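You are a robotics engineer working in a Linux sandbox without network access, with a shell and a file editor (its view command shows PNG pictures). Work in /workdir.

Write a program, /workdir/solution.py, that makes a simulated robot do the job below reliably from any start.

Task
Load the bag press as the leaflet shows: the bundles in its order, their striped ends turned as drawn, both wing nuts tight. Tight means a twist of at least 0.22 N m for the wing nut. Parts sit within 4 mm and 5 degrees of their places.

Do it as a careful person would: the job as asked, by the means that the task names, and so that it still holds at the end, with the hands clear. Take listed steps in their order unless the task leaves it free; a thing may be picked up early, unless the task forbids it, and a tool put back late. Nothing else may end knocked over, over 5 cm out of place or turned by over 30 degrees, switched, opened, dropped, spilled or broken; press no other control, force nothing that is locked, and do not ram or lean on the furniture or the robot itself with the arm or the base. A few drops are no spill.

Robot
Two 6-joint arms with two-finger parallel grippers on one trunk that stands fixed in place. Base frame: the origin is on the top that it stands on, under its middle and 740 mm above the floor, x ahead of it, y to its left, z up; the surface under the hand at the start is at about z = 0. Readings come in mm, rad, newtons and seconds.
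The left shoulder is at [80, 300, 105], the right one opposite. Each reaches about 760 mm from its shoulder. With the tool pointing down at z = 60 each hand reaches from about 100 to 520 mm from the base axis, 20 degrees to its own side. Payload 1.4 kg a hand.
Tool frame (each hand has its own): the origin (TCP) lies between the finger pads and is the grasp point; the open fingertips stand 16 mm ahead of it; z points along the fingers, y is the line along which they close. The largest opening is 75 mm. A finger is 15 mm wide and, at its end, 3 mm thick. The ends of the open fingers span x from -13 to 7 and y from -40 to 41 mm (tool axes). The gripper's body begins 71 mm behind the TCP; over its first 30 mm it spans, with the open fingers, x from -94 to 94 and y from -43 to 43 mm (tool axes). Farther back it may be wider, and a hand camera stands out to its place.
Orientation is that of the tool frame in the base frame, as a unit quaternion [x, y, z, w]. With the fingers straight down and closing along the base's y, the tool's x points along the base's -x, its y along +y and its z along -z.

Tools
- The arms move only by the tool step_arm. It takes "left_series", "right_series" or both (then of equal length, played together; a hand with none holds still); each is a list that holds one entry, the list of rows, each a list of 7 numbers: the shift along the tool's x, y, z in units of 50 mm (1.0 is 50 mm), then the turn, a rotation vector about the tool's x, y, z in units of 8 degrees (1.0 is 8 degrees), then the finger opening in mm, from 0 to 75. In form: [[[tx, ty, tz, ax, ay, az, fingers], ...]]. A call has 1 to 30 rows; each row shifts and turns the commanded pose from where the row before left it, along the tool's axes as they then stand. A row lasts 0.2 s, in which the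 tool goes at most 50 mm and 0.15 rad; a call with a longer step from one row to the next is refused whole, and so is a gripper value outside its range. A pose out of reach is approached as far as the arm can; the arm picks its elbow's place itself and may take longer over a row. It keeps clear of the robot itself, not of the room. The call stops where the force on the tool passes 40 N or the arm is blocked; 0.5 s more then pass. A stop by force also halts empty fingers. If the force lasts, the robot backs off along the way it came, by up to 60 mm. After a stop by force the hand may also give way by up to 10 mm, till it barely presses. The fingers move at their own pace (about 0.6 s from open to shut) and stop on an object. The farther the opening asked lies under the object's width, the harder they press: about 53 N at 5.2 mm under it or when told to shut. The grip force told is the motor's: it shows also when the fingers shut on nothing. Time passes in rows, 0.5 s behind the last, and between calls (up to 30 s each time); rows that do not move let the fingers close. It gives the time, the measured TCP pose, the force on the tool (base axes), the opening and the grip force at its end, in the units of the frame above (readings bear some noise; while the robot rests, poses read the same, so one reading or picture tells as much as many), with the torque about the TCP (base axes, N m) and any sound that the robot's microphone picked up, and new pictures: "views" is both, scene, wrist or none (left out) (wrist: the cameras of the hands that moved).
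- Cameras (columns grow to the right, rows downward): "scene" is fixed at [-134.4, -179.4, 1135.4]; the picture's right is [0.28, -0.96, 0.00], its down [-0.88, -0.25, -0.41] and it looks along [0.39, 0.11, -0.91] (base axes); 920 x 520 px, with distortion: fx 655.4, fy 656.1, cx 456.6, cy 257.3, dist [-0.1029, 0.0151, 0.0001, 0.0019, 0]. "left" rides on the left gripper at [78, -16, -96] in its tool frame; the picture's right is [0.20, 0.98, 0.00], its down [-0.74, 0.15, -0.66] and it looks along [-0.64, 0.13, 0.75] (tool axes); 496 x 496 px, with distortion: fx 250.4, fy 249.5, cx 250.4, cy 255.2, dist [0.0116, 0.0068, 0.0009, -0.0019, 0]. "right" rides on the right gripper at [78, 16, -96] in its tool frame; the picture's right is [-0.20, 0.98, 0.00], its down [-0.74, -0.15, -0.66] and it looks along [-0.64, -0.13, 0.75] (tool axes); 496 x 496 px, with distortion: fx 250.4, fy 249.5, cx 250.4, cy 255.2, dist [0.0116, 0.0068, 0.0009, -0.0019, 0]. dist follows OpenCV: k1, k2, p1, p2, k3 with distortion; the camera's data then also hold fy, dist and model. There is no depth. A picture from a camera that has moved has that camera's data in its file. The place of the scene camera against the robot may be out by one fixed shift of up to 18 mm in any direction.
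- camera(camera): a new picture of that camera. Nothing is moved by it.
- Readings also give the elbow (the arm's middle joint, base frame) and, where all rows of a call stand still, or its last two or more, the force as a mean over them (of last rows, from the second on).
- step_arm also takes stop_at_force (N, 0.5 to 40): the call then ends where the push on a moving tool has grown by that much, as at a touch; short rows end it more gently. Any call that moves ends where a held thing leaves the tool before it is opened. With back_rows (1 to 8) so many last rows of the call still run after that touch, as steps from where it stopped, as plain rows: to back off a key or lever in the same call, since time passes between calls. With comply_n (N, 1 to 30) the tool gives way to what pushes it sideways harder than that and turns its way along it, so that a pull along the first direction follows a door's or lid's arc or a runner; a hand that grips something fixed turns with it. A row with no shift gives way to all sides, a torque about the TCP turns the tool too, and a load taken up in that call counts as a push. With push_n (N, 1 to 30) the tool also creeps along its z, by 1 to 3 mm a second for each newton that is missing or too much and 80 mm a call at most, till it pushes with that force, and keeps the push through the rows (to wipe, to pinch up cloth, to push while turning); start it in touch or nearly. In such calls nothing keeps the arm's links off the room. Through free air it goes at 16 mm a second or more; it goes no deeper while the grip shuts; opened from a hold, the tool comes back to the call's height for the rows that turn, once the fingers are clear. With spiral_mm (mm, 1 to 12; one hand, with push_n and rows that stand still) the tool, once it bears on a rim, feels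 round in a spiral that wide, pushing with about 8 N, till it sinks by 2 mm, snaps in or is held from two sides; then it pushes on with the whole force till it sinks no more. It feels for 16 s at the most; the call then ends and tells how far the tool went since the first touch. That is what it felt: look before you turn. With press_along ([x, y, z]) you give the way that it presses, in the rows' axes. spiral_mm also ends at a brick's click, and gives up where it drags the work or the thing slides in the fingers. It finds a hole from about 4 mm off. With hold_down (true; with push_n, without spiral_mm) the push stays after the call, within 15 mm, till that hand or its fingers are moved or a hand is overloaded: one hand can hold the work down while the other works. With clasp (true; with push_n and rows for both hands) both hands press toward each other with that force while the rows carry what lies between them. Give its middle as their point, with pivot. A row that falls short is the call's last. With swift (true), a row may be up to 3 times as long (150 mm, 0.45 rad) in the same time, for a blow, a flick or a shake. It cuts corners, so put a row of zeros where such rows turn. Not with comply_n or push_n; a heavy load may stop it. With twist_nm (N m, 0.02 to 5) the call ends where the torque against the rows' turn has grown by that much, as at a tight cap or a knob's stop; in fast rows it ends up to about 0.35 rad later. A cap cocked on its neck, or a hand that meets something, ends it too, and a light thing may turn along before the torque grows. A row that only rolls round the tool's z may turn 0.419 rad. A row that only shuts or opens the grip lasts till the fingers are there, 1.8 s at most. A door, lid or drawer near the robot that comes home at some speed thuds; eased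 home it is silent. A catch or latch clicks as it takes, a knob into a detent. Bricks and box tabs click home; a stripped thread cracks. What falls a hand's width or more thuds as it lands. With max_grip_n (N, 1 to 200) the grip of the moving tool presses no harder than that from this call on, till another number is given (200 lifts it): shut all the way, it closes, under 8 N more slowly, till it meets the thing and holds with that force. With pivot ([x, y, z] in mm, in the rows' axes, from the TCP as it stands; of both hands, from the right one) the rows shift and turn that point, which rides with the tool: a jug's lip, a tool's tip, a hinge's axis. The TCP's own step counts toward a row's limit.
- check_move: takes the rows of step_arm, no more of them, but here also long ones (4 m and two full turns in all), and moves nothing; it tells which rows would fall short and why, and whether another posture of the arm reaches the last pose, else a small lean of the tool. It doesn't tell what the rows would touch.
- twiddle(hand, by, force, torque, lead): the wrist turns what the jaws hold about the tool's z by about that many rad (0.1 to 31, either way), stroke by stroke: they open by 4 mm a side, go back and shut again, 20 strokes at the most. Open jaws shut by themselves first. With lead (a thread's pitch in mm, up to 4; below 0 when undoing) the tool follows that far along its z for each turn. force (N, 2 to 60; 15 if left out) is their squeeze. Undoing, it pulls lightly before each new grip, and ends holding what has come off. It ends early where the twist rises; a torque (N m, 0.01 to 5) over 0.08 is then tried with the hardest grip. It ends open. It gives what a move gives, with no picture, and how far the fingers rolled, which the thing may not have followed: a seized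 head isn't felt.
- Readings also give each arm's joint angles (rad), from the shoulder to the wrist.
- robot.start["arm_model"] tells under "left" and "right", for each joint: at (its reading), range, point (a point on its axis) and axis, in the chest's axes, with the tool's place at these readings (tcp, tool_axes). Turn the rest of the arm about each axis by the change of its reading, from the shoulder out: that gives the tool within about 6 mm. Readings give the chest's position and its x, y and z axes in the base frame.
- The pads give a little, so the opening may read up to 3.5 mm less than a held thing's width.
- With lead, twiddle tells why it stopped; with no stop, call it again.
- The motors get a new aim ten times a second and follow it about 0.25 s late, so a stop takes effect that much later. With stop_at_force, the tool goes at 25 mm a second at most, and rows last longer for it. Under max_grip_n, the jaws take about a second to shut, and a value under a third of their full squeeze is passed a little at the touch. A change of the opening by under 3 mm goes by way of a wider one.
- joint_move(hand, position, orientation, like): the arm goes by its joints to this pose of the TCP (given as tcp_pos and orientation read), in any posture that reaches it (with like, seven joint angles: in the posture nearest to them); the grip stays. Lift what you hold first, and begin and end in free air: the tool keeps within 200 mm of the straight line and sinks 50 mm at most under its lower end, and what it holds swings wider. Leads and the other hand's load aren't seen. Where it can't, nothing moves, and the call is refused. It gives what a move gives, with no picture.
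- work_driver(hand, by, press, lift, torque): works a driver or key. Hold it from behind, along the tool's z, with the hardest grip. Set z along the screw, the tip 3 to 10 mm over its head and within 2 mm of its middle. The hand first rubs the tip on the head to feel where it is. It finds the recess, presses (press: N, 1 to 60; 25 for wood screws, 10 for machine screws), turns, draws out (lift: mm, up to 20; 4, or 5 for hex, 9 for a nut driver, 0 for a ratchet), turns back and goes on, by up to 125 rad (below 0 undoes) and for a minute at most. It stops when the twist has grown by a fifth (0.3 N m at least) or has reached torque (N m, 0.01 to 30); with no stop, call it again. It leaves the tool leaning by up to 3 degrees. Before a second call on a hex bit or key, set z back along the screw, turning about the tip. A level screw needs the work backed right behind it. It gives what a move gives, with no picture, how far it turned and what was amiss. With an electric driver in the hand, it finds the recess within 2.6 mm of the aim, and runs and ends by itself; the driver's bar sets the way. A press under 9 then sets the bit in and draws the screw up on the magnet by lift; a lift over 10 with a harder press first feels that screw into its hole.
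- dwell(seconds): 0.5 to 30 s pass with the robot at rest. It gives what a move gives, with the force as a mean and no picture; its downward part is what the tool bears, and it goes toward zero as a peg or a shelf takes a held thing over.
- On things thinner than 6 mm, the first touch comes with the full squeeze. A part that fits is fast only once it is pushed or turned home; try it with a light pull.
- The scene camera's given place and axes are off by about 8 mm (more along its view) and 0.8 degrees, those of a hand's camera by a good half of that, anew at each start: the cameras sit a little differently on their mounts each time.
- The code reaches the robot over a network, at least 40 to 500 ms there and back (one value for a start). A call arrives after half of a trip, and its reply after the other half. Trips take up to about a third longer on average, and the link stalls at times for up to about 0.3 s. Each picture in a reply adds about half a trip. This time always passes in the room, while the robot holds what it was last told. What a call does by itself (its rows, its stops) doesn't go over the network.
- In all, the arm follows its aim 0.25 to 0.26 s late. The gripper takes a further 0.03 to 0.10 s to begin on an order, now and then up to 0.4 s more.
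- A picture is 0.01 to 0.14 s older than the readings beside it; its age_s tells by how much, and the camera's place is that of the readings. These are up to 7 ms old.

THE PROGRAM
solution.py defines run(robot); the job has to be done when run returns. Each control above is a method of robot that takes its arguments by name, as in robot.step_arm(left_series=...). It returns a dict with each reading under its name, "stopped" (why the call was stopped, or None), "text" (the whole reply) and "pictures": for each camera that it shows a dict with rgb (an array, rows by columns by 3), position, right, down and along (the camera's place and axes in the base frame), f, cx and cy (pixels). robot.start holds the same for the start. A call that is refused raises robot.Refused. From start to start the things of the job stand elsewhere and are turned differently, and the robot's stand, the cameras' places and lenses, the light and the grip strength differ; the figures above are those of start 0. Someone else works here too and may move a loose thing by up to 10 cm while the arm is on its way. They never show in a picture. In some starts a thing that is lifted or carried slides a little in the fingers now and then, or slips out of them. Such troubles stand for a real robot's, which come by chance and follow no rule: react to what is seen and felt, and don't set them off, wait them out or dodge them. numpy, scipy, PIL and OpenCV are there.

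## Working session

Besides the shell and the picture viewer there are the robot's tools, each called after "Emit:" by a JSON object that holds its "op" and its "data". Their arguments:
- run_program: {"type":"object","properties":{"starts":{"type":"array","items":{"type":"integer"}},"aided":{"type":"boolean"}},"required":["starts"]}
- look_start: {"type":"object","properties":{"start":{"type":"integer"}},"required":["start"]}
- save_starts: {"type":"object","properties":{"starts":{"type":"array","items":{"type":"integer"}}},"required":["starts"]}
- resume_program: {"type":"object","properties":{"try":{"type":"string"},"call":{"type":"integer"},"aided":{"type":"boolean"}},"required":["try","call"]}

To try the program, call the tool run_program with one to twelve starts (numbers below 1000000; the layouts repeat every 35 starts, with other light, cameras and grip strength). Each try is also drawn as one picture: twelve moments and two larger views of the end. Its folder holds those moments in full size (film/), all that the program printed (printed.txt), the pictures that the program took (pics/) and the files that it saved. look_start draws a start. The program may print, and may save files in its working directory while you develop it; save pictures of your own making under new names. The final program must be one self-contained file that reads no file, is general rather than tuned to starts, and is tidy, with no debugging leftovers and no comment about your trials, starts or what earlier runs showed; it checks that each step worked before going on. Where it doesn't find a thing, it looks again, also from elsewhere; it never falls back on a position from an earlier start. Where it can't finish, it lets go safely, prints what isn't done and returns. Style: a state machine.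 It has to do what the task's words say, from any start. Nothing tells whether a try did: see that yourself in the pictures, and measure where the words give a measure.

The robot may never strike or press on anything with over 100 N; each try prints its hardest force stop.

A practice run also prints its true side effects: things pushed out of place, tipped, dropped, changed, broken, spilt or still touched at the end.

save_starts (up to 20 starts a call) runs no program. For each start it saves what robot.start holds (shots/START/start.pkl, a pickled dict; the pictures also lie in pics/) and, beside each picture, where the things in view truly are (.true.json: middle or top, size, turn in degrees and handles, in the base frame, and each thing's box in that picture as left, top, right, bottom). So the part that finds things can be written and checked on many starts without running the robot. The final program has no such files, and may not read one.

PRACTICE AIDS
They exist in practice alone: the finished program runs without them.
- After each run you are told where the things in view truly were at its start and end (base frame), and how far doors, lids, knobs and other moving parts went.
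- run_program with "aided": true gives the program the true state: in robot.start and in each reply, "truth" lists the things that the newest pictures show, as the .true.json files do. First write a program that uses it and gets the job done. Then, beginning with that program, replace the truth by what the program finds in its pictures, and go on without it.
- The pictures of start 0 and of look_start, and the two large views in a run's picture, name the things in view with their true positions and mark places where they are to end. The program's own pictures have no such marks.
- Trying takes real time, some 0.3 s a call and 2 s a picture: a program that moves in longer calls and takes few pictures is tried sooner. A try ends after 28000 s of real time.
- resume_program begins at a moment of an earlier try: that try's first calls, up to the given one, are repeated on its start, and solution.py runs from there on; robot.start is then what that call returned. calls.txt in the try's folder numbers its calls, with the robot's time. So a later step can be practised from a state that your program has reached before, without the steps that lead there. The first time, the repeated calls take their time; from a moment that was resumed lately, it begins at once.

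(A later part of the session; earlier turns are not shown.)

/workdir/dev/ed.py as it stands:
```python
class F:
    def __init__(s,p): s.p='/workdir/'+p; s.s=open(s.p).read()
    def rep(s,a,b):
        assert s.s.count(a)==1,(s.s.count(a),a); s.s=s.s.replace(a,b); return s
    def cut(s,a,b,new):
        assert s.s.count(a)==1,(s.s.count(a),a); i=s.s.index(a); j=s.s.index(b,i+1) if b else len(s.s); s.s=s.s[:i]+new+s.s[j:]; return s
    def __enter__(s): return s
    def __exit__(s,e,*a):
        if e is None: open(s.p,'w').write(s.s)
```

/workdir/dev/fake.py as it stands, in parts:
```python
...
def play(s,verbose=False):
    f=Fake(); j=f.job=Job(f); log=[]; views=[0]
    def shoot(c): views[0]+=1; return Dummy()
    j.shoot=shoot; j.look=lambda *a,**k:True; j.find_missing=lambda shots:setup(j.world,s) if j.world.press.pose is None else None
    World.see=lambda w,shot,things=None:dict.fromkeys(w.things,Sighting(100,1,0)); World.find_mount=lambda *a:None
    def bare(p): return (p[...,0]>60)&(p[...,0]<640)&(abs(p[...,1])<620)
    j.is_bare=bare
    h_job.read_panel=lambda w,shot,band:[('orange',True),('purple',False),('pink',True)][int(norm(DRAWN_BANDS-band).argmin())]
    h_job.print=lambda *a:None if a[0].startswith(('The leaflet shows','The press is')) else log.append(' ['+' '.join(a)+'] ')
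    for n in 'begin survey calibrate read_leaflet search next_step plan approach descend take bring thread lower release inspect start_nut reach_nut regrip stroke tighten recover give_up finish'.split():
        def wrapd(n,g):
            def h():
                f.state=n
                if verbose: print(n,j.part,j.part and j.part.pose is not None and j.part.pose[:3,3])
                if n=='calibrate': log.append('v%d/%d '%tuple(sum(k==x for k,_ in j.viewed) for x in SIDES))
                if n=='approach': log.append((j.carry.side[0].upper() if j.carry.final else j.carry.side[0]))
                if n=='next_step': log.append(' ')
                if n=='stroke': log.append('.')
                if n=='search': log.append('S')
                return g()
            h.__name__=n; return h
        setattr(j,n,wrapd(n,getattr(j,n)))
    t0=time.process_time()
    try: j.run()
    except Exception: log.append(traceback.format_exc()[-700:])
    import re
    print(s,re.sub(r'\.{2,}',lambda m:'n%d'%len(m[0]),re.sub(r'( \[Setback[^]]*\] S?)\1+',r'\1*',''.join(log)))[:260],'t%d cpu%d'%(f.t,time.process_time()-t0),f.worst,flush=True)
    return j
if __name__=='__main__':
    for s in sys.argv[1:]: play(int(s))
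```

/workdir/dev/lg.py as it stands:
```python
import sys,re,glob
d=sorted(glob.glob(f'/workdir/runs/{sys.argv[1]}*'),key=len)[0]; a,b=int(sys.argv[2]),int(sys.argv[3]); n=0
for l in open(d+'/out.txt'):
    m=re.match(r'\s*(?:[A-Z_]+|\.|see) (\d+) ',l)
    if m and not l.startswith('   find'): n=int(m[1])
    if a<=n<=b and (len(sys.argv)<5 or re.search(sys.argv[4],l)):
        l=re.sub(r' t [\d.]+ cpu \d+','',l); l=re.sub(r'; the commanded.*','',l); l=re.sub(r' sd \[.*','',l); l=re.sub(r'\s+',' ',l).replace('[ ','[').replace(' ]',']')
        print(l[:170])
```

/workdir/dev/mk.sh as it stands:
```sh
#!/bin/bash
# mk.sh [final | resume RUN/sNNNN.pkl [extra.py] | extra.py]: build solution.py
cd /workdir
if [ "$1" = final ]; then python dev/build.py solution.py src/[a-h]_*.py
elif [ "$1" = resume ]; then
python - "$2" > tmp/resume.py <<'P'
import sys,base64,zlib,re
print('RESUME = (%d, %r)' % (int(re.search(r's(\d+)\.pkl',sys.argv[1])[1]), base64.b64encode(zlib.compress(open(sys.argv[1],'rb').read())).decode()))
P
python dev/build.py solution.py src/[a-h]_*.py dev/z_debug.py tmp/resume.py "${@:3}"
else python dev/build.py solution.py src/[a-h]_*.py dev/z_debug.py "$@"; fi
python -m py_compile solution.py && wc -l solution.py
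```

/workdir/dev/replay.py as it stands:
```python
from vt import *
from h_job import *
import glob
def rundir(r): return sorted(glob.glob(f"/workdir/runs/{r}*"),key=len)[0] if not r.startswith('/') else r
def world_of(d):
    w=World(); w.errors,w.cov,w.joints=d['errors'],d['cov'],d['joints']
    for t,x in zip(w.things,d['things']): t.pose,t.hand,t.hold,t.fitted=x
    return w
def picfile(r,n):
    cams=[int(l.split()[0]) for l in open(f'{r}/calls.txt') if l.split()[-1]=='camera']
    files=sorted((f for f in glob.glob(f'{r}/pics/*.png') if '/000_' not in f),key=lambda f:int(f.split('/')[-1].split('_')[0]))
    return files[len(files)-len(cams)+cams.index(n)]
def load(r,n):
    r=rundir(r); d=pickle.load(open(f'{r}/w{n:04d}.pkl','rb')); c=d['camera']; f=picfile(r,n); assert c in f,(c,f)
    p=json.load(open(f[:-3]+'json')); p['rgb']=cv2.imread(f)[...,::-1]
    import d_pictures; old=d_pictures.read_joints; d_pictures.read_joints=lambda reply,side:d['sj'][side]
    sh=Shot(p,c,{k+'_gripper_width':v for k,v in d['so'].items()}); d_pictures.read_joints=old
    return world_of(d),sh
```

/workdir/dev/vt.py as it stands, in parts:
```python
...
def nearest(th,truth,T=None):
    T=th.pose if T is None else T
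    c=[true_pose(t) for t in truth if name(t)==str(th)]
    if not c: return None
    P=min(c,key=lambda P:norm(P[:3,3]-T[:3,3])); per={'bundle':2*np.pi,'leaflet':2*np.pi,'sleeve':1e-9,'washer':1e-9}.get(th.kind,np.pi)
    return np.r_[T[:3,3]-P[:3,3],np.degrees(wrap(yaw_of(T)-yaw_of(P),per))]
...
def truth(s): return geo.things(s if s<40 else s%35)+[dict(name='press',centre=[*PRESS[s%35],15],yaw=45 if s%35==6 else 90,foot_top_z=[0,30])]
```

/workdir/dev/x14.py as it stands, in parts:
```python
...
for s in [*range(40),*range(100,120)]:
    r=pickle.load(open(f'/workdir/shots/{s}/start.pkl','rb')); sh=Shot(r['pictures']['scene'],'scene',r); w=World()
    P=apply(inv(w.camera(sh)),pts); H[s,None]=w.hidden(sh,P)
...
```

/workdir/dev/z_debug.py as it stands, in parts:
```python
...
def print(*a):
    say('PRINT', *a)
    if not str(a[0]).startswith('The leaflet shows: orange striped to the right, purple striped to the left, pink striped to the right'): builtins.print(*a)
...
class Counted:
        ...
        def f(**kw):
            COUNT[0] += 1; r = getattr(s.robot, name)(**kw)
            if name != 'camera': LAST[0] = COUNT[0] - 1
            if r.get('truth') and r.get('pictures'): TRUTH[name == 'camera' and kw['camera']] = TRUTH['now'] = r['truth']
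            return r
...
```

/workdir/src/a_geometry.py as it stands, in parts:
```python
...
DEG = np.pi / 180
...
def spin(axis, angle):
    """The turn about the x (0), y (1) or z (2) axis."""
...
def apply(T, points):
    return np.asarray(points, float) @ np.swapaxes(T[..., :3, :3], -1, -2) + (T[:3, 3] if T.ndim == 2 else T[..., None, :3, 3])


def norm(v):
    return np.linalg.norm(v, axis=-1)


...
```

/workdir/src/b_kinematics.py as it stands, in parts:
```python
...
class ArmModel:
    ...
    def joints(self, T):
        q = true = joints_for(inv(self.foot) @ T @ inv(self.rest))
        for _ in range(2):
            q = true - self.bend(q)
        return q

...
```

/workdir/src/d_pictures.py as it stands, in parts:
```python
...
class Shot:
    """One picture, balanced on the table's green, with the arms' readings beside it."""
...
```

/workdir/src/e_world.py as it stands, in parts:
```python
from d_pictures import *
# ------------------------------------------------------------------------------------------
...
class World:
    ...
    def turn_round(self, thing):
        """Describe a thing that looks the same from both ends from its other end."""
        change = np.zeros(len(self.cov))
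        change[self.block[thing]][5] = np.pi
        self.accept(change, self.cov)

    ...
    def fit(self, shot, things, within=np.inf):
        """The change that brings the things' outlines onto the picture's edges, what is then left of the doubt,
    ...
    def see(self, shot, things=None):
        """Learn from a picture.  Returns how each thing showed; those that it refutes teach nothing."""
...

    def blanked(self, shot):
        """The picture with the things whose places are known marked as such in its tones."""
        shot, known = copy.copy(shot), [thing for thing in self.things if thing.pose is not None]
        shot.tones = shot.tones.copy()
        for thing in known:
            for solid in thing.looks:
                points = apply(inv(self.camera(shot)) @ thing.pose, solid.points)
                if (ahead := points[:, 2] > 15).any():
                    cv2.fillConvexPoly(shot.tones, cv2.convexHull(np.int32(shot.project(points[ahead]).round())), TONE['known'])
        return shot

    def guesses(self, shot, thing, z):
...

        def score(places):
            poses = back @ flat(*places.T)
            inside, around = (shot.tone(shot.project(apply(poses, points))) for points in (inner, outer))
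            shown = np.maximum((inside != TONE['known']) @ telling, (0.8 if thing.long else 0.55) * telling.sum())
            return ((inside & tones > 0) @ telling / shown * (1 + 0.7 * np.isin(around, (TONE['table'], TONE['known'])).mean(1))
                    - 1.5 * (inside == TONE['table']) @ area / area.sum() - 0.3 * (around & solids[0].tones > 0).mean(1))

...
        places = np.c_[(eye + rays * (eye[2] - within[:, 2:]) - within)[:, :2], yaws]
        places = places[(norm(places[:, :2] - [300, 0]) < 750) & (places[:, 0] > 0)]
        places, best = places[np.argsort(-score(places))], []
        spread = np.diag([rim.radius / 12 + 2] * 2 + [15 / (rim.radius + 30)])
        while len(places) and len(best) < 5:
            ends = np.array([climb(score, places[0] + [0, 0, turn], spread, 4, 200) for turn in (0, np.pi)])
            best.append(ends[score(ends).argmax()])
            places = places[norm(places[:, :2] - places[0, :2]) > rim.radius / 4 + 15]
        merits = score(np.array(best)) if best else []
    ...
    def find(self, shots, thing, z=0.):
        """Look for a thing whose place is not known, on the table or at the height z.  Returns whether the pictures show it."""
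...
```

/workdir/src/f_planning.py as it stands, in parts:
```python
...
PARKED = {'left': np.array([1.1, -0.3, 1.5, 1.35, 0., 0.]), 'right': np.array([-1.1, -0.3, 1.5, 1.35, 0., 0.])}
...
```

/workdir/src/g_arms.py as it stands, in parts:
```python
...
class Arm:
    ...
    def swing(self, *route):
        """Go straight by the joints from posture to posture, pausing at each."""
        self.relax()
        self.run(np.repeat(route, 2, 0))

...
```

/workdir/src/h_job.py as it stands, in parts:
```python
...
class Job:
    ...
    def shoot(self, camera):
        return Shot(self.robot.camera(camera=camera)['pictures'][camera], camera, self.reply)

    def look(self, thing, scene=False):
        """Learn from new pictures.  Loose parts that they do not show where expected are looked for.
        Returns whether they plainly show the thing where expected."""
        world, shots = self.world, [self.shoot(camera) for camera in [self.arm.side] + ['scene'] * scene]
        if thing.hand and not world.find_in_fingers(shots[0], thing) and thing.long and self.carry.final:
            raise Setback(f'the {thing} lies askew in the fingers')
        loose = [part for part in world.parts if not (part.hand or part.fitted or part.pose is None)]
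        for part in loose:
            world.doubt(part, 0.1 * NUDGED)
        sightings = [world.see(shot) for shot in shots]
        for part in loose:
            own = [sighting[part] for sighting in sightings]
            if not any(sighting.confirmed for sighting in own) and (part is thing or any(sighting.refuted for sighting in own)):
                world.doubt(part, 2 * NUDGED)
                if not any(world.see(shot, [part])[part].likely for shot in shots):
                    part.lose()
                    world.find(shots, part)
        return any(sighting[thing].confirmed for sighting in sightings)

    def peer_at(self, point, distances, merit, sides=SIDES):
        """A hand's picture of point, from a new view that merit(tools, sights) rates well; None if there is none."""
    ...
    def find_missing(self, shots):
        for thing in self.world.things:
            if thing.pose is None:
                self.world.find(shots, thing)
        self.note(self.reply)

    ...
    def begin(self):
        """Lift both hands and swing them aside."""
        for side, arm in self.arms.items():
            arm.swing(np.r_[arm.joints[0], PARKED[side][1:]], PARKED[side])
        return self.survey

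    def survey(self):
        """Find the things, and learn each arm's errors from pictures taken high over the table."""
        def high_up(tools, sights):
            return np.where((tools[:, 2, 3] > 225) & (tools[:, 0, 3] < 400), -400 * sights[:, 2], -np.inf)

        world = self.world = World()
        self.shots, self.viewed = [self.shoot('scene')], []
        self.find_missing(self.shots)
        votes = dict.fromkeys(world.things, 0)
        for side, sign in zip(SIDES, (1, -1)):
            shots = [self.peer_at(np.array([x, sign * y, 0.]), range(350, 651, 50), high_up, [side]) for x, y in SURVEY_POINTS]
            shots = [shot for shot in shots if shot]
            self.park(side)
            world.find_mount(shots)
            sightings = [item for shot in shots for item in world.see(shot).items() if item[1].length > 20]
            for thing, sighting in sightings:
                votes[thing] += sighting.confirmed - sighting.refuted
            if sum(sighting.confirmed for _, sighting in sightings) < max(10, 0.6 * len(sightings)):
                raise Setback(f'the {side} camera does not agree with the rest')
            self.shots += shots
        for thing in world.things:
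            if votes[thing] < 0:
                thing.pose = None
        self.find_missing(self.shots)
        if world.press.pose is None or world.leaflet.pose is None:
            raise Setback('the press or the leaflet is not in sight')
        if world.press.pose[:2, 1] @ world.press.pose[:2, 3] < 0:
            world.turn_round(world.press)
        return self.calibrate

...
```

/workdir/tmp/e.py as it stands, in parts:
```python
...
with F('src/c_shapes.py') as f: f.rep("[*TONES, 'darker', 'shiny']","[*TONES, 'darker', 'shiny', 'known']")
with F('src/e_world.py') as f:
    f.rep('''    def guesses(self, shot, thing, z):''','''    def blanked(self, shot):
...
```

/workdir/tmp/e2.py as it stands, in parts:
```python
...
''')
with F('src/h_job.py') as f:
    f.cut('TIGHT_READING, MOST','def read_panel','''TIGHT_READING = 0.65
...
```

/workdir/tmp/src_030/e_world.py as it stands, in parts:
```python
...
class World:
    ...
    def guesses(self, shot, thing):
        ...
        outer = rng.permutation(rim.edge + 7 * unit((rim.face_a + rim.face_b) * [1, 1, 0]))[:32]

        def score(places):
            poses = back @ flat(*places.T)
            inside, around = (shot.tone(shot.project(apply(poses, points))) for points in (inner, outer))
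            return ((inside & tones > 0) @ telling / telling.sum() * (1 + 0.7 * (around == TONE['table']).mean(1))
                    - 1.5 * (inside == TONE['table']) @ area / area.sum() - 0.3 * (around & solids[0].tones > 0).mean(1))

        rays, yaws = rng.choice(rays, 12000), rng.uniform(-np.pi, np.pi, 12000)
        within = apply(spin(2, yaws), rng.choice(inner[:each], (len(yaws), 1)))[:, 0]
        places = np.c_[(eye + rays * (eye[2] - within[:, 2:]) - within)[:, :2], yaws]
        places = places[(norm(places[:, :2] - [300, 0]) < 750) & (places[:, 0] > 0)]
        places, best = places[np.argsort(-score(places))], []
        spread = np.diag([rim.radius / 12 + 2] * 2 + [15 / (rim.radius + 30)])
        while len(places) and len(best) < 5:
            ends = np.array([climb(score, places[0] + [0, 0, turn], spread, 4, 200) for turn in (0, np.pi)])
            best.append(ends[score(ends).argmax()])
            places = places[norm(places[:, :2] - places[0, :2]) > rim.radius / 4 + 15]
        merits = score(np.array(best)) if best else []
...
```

```bash
cd /workdir && python - <<'E'
import sys; sys.path.insert(0,'dev')
from ed import F
with F('src/e_world.py') as f:
    f.rep("""        rays, yaws = rng.choice(rays, 12000), rng.uniform(-np.pi, np.pi, 12000)
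        within = apply(spin(2, yaws), rng.choice(inner[:each], (len(yaws), 1)))[:, 0]
""","""        rays, yaws = rng.choice(rays, 12000), rng.uniform(-1, 1, 12000) * (70 * DEG if thing.kind == 'leaflet' else np.pi)
        within = apply(spin(2, yaws), rng.choice(inner[tones == tones[0]], (len(yaws), 1)))[:, 0]
""")
E
cd dev; cat > t_scene.py <<'E'
from replay import *
from multiprocessing import Pool
def one(s):
    r=pickle.load(open(f'/workdir/shots/{s}/start.pkl','rb')); sh=Shot(r['pictures']['scene'],'scene',r); w=World(); o=[]; tr=truth(s%35)
    for th in w.things:
        if not w.find([sh],th):
            if th.kind in('press','leaflet'): o.append(f'{str(th)[:3]}--')
        else:
            e=nearest(th,tr)
            if e is not None and (norm(e[:2])>60 or abs(e[3])>(12 if th.kind!='nut' else 40)): o.append(f"{str(th)[:3]}:BAD({e[0]:.0f},{e[1]:.0f},{e[3]:.0f})")
    return s,o,sum(t.pose is not None for t in w.things)
if __name__=='__main__':
    out=Pool(2).map(one,list(map(int,sys.argv[1:])) or [*range(40),*range(100,120)])
    print(' | '.join(f'{s} '+' '.join(o) for s,o,_ in out if o)); print([n for _,_,n in out])
E
OMP_NUM_THREADS=1 python t_scene.py
```

```text
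7 pre-- lea-- | 11 lea-- | 13 lea-- | 17 sle:BAD(200,281,-0) | 18 boa:BAD(271,566,-73) | 21 lea-- | 22 lea-- | 24 lea-- | 33 lea-- | 37 lea-- | 38 pin:BAD(11,23,178) | 39 sle:BAD(17,249,0) | 103 pre-- | 108 lea-- | 109 pin:BAD(-33,-49,177) lea-- | 112 nut:BAD(96,98,-61) was:BAD(194,43,-0) sle:BAD(-317,-102,0) | 114 lea--
[12, 12, 11, 12, 11, 12, 11, 8, 12, 13, 11, 11, 12, 11, 11, 11, 11, 13, 10, 12, 11, 12, 11, 13, 10, 12, 13, 12, 12, 12, 10, 13, 14, 11, 13, 13, 12, 12, 12, 11, 12, 11, 13, 10, 10, 12, 12, 12, 12, 11, 12, 12, 10, 12, 12, 10, 13, 11, 13, 12]
```

```bash
cd /workdir && python - <<'E'
import sys; sys.path.insert(0,'dev')
from ed import F
with F('src/h_job.py') as f:
    f.cut('''        """Lift both hands and swing them aside."""''','''        votes = dict.fromkeys''','''        """Lift both hands and swing them aside.  As the arms hide much, each posture gets its picture from above."""
        self.shots = [self.shoot('scene')]
        for side, arm in self.arms.items():
            arm.swing(np.r_[arm.joints[0], PARKED[side][1:]])
        for share in (1.8, 1):
            for side, arm in self.arms.items():
                arm.swing(PARKED[side] * [share, 1, 1, 1, 1, 1])
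            self.shots.append(self.shoot('scene'))
        return self.survey

    def survey(self):
        """Find the things, and learn each arm's errors from pictures taken high over the table."""
        def high_up(tools, sights):
            return np.where((tools[:, 2, 3] > 225) & (tools[:, 0, 3] < 400), -400 * sights[:, 2], -np.inf)

        world = self.world = World()
        self.find_missing(self.shots)
''')
    f.rep("""< max(10, 0.6 * len(sightings)):""","""< max(7, 0.6 * len(sightings)):""")
    f.rep("""        self.find_missing(self.shots)
        if world.press.pose is None or world.leaflet.pose is None:
""","""        self.find_missing(self.shots)
        for y in (0, 200, -200, 100, -100, 350, -350):
            if world.leaflet.pose is None and (shot := self.peer_at(np.array([580., y, 120]), range(450, 701, 50), high_up)):
                world.see(shot)
                self.find_missing([shot])
        if world.press.pose is None or world.leaflet.pose is None:
""")
    f.rep("""        loose = [part for part in world.parts if not (part.hand or part.fitted or part.pose is None)]
""","""        loose = [part for part in world.parts if not (part.hand or part.fitted or part.pose is None)]
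        if thing.kind == 'bundle' and thing in loose:
            world.tell_ends(shots[0], thing)
""")
with F('src/e_world.py') as f:
    f.rep('''"""Describe a thing that looks the same from both ends from its other end."""''','''"""Swap the thing's two ends in the estimate."""''')
    f.rep('''    def blanked(self, shot):''','''    def tell_ends(self, shot, bundle):
        """Swap a bundle's ends if the picture fits that clearly better."""
        found = []
        for _ in range(2):
            found.append(self.fit(shot, [bundle])[2][0].found)
            self.turn_round(bundle)
        if found[1] > max(found[0] + 0.05, 0.6):
            self.turn_round(bundle)

    def blanked(self, shot):''')
E
cd dev; cat > x14.py <<'E'
from replay import *
import re
for d in sorted(glob.glob('/workdir/runs/035*')+glob.glob('/workdir/runs/034*')):
    st=None;o=[]
    for l in open(d+'/out.txt'):
        m=re.match(r'([A-Z_]+) (\d+) t \S+ cpu \d+ ?(\w+ bundle)?',l)
        if m: st,kind=m[1],m[3]
        m=re.match(r'   see (\d+) (left|right)',l)
        if m and st=='APPROACH' and kind:
            w,sh=load(d,int(m[1])); t=[p for p in w.parts if str(p)==kind][0]; f=[]
            for _ in range(2): s=w.fit(sh,[t])[2][0]; f.append(s.found); w.turn_round(t)
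            o.append('%.0f/%.0f'%(100*f[0],100*f[1]))
    print(d[-7:],*o)
E
OMP_NUM_THREADS=1 python x14.py
```

```text
_start2 86/69 2/1 76/46 100/65 78/44
start20 88/74 92/69 85/72
start24 87/76 92/66 69/41 71/40
start29 87/75 74/43 88/56 94/62 84/57 82/45
_start3 86/74 0/0 87/59 83/58 82/43
start32 86/53 88/77 83/49 95/60 85/46
_start4 89/78 0/0 74/52 91/63 88/56 79/42
_start6 94/66 90/86 90/81 95/65 87/56
start13 77/49 86/69 81/50
start14 0/0 85/69 80/52 100/63 80/46
start17 100/64 80/62 90/78 89/45 89/47
start19 97/86 97/68 89/57 87/49
start33
_start5 84/54 91/81 2/2 87/71 75/47 75/43
_start7
_start8 95/85 90/65 88/77
```

```bash
cd /workdir && python dev/lg.py 035_start17 618 700 | cut -c1-200 | awk 'NR<=75'
```

```text
 . 618 r 2 at [335. -1.2 183.8] lag [-0.8 -0.1 0.6] F [2.7 1.6 1.3] Mz -0.01 w 20.0 
 see 619 right 7 nut(112,0.98,0.00) [0.1 0. 0.1 0. 0. -0.] 
THREAD 619 nut [335.3 -1.6 183.9] rel [-114.9 -0.9 183.9 -0.3 -0.1 -10.] true [329.0, 15.0, 197.0] 81.0 0 184.0 
 . 620 r 1 at [335.6 -2.2 183.1] lag [-0.5 -0.6 0.2] F [-0.5 0.5 -1.7] Mz -0.07 w 20.0 
 . 621 r 2 at [336.1 -1.5 183.6] lag [-0.6 -0.6 0.8] F [-3. -1.8 -2.8] Mz 0.0 w 20.0 
 . 622 r 2 at [336.2 -1.2 183.5] lag [-0.5 -0.2 1.3] F [-2. -3.2 -4.1] Mz 0.02 w 20.0 
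 . 623 r 2 at [337. -1.6 181.3] lag [0.2 -0.3 -0.4] F [1.2 0.1 -1.8] Mz -0.01 w 20.0 
 . 624 r 2 at [336.1 -0.6 182.4] lag [0.2 0.5 -1.] F [2.7 1.4 0.1] Mz 0.03 w 20.0 
 . 625 r 2 at [336.7 -0.7 185.4] lag [0.7 1.2 1.4] F [-2.8 -2.5 -4.] Mz 0.0 w 20.0 
 . 626 r 2 at [335.4 -1.8 182.1] lag [0.1 0.8 0.4] F [2.8 2. 2.2] Mz 0.02 w 20.0 
 . 627 r 3 at [335.6 -2. 179.6] lag [-0.1 0.5 0.4] F [3.8 1.9 2.5] Mz 0.04 w 20.0 
 . 628 r 2 at [336. -1. 178.8] lag [0. 1.2 0.9] F [1.5 1.5 1.6] Mz 0.03 w 20.0 
 . 629 r 3 at [336.5 -2.3 176.4] lag [0.6 -0. 0.] F [1.8 3.2 2.7] Mz -0.04 w 20.0 
 . 630 r 5 at [336.7 -1.7 172.] lag [0.8 0.5 2.] F [3.1 2. 6.2] Mz 0.0 w 20.0 
 see 631 right 7 nut(112,0.99,0.00) [0.3 0. -0. 0. 0. 0.1] 
START_NUT 631 nut [336.2 -1.8 172.2] rel [-114.7 -0. 172.2 -0.1 0.4 -10.1] true [330.0, 15.0, 185.0] 81.0 0 172.0 
 . 632 r 16 at [335.1 -0.8 171.4] lag [-0.5 -0.2 1.7] F [-3.1 -6.7 -3.5] Mz 0.09 w 20.0 
 . 633 r 4 at [329.5 1.4 189.2] lag [-0. -0.3 2.] F [-1.3 -2.2 0.] Mz 0.02 w 33.0 
 . 634 r 2 at [329.5 2.3 202.3] lag [1.1 2. 0.] F [1.3 2.9 0.5] Mz 0.01 w 33.0 
 see 635 right 12 pre?(238,0.33,0.00) nut(203,0.82,0.00) sle?(84,0.44,0.00) [-0.1 0.1 0.2 0. -0. -0.7] 
INSPECT 635 nut [336.3 -1.6 171.6] rel [-114.8 0.1 171.6 -0. -0. -105.9] true [330.0, 15.0, 184.0] -15.0 0 171.0 
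NEXT_STEP 635 nut [336.3 -1.6 171.6] rel [-114.8 0.1 171.6 -0. -0. -105.9] true [330.0, 15.0, 184.0] -15.0 0 171.0 
PLAN 635 
APPROACH 635 nut [409.5 239.8 0.] rel [-359.9 60. 0. -0. 0. 63.3] true [390.0, 259.0, 13.0] -26.0 0 0.0 
 carry left False [1.7 0. -19.6 0. -11.9 0.] [215. 175. 0.] roll 0 
 . 636 r 4 at [151.6 -516.7 268.] lag [0.4 0.9 -3.3] F [1.2 -1.7 1.8] Mz -0.04 w 33.0 
 . 637 l 4 at [191.4 530. 289.3] lag [-1.1 -0.2 -2.1] F [0.8 1.3 -0.4] Mz -0.01 w 33.8 
 . 638 l 2 at [405.4 242.8 75.7] lag [-2.6 2.2 1.1] F [0.3 0.3 1.2] Mz 0.0 w 33.8 
 see 639 left 3 nut(184,0.90,0.00) [-0.1 1.1 -0. 0. 0. 0.4] 
DESCEND 639 nut [409.9 240.8 0.] rel [-360.9 60.4 0. -0. 0. 63.7] true [390.0, 259.0, 13.0] -26.0 0 0.0 
 . 640 l 3 at [408.9 243.2 49.3] lag [0.5 1.5 1.1] F [-1.7 0.2 1.9] Mz 0.02 w 33.8 
 see 641 left 2 nut(197,0.93,0.00) [-0.8 0. 0. 0. -0. -0.] 
 . 642 l 2 at [408.2 242.2 47.9] lag [0.9 1.7 0.9] F [0.8 0.1 2.1] Mz 0.05 w 33.8 
 . 643 l 5 at [407.5 241.4 34.] lag [0.5 1. 1.1] F [-0.3 0.4 2.2] Mz -0.05 w 33.8 
 . 644 l 4 at [408.2 243. 22.8] lag [1.1 2.2 1.2] F [-0.2 -0.1 3.3] Mz 0.01 w 33.8 
 . 645 l 2 at [407.7 241.8 20.1] lag [0.9 1.6 1.6] F [-0.3 0.4 1.6] Mz -0.03 w 33.8 
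 see 646 left 2 nut(210,0.88,0.00) [0.3 -1.3 0. 0. 0. 0.7] 
TAKE 646 nut [408.9 240. 0.] rel [-360. 59.4 0. -0. 0. 64.3] true [390.0, 259.0, 13.0] -26.0 0 0.0 
 . 647 l 4 at [407.7 242.1 19.5] lag [0.9 1.8 1.1] F [-2.5 1.2 -0.4] Mz 0.02 w 19.8 
 . 648 l 5 at [410.4 242.2 52.9] lag [0.9 1.1 -2.2] F [-0.3 0.6 -2.9] Mz 0.05 w 19.8 
 see 649 left 2 nut(141,0.98,0.00) [0. 0.2 0.1 -0. 0. -0.1] 
BRING 649 nut [410.5 242.3 52.9] rel [-362.5 60.8 52.9 0.1 0. 64.4] true [391.0, 261.0, 65.0] -26.0 0 52.0 
 . 650 l 2 at [219.9 175.1 54.6] lag [4.7 0. -0.4] F [2.1 -1.7 0.2] Mz 0.03 w 19.8 
 see 651 left 3 nut(137,0.94,0.04) [-0.1 -0. 0.1 0. -0. -0.1] 
LOWER 651 nut [220.1 175.3 54.7] rel [-285.1 -125.6 54.7 0.4 0.2 -6.5] true [205.0, 184.0, 67.0] -97.0 0 54.0 
 . 652 l 5 at [214.6 175.5 8.9] lag [-0.4 0.4 0.9] F [0.6 1.1 1.2] Mz -0.04 w 19.8 
 . 653 l 5 at [215.5 175.6 0.7] lag [0.6 0.6 2.5] F [1.6 -1.3 10.8] Mz -0.04 w 19.8 
RELEASE 653 nut [215.5 175.6 0.7] rel [-285.2 -130.2 0.7 0.1 0.5 -6.9] true [205.0, 184.0, 67.0] -97.0 0 54.0 
 . 654 l 4 at [216. 177.6 18.] lag [0.9 0.8 0.6] F [1. -2. 3.6] Mz 0.03 w 32.8 
 . 655 l 4 at [216.2 176.8 73.8] lag [1. -0.1 -0.5] F [-0.6 0.3 -2.5] Mz 0.03 w 32.8 
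 see 656 left 3 nut(187,0.82,0.00) [0.9 0.6 0.1 -0. 0. -0.3] 
PLAN 656 nut [216. 174.7 0.1] rel [-284.2 -129.7 0.1 -0. 0. -7.3] true [201.0, 183.0, 13.0] -98.0 0 0.0 
APPROACH 656 nut [216. 174.7 0.1] rel [-284.2 -129.7 0.1 -0. 0. -7.3] true [201.0, 183.0, 13.0] -98.0 0 0.0 
 carry right True [-2.6 -0. -19.8 -24.9 -0. -177.3] [323.6 -231. 172.] roll 0 
 . 657 l 2 at [192.5 530.7 292.1] lag [-0. 0.4 0.7] F [-0.3 -1.9 -4.3] Mz 0.01 w 32.8 
 . 659 r 4 at [215.7 171.3 76.8] lag [0.2 -0.8 1.9] F [0.6 0.5 1.9] Mz -0.01 w 33.0 
 see 660 right 2 nut(188,0.92,0.00) [0.9 1.1 -0. 0. 0. -0.8] 
DESCEND 660 nut [216.9 173.6 0.] rel [-283.2 -128.7 0.1 -0. 0. -8.] true [201.0, 183.0, 13.0] -98.0 0 0.0 
 . 661 r 3 at [218. 170.9 46.7] lag [1.6 -0.1 -1.7] F [0.7 3.2 0.3] Mz 0.03 w 33.0 
 see 662 right 2 nut(200,0.97,0.00) [-0.4 -0.2 0. -0. -0. 0.1] 
 . 663 r 2 at [217.2 171.9 48.5] lag [2.2 -0.7 -1.7] F [1.5 7.3 1.6] Mz 0.01 w 33.0 
 . 664 r 6 at [215.8 172.4 36.5] lag [1.3 -0. 0.7] F [-1.3 -4.2 -0.1] Mz 0.01 w 33.0 
 . 665 r 5 at [216.2 172.3 24.8] lag [1.4 0.5 1.6] F [0.1 -0.2 0.9] Mz 0.01 w 33.0 
 . 666 r 2 at [215.8 171.5 18.4] lag [0.9 0.2 -0.7] F [-0.8 -5.2 -1.3] Mz 0.0 w 33.0 
 see 667 right 1 nut(206,0.87,0.00) [0.3 -2.4 0. 0. 0. 0.7] 
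TAKE 667 nut [214.4 174.2 0.1] rel [-283.7 -131.2 0.1 -0. 0. -7.3] true [201.0, 183.0, 13.0] -98.0 0 0.0 
 . 668 r 4 at [216.2 171.6 18.7] lag [1.3 0.2 -0.4] F [0.8 -2.1 -0.7] Mz 0.01 w 19.8 
 . 669 r 5 at [218.1 174.1 54.] lag [1.4 0.2 -1.1] F [-2.7 -8.5 -2.6] Mz 0.0 w 19.8 
 see 670 right 2 nut(141,0.90,0.05) [0.1 0.3 -0. -0. -0. -1.3] 
BRING 670 nut [218.4 173.9 54.] rel [-283.6 -127.1 54. 0.1 0.3 -8.6] true [203.0, 184.0, 67.0] -98.0 0 54.0 
 . 671 r 6 at [247.7 137. 204.7] lag [-73.7 364. -11.4] F [-2.1 -7.3 -4.7] Mz -0.05 w 0.0 stopped in row 8 (right hand): the held thing left the tool 
PRINT Setback in bring: stopped in row 8 (right hand): the held thing left the tool 
RECOVER 671 nut [247.7 137. 204.7] rel [-248.3 -95.9 204.7 3.9 13.6 -11.3] true [330.0, 15.0, 184.0] -15.0 0 171.0 
 . 673 r 4 at [243.9 131.9 223.] lag [-1. 1. 0.8] F [-0.9 -4.8 -3.3] Mz 0.01 w 33.0 
 . 674 r 5 at [240.7 123.4 257.6] lag [-0.4 0.1 -4.4] F [-1. -3.7 -4.3] Mz 0.02 w 33.0 
```

```bash
cd /workdir && sed -i 's/World.find_mount=lambda \*a:None/World.find_mount=lambda *a:None; World.tell_ends=lambda *a:None/' dev/fake.py && OMP_NUM_THREADS=1 python dev/fake.py 1 6 && bash dev/mk.sh
```

```text
1 v4/4  L R lL R L R R R L R L R n18 n18 .  t1071 cpu11 (7.5, 'lower', 'board')
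6 v3/4  L L L R lR L L L L L L L n18 n18 .  t1030 cpu11 (6.9, 'descend', 'washer')
1939 solution.py
```

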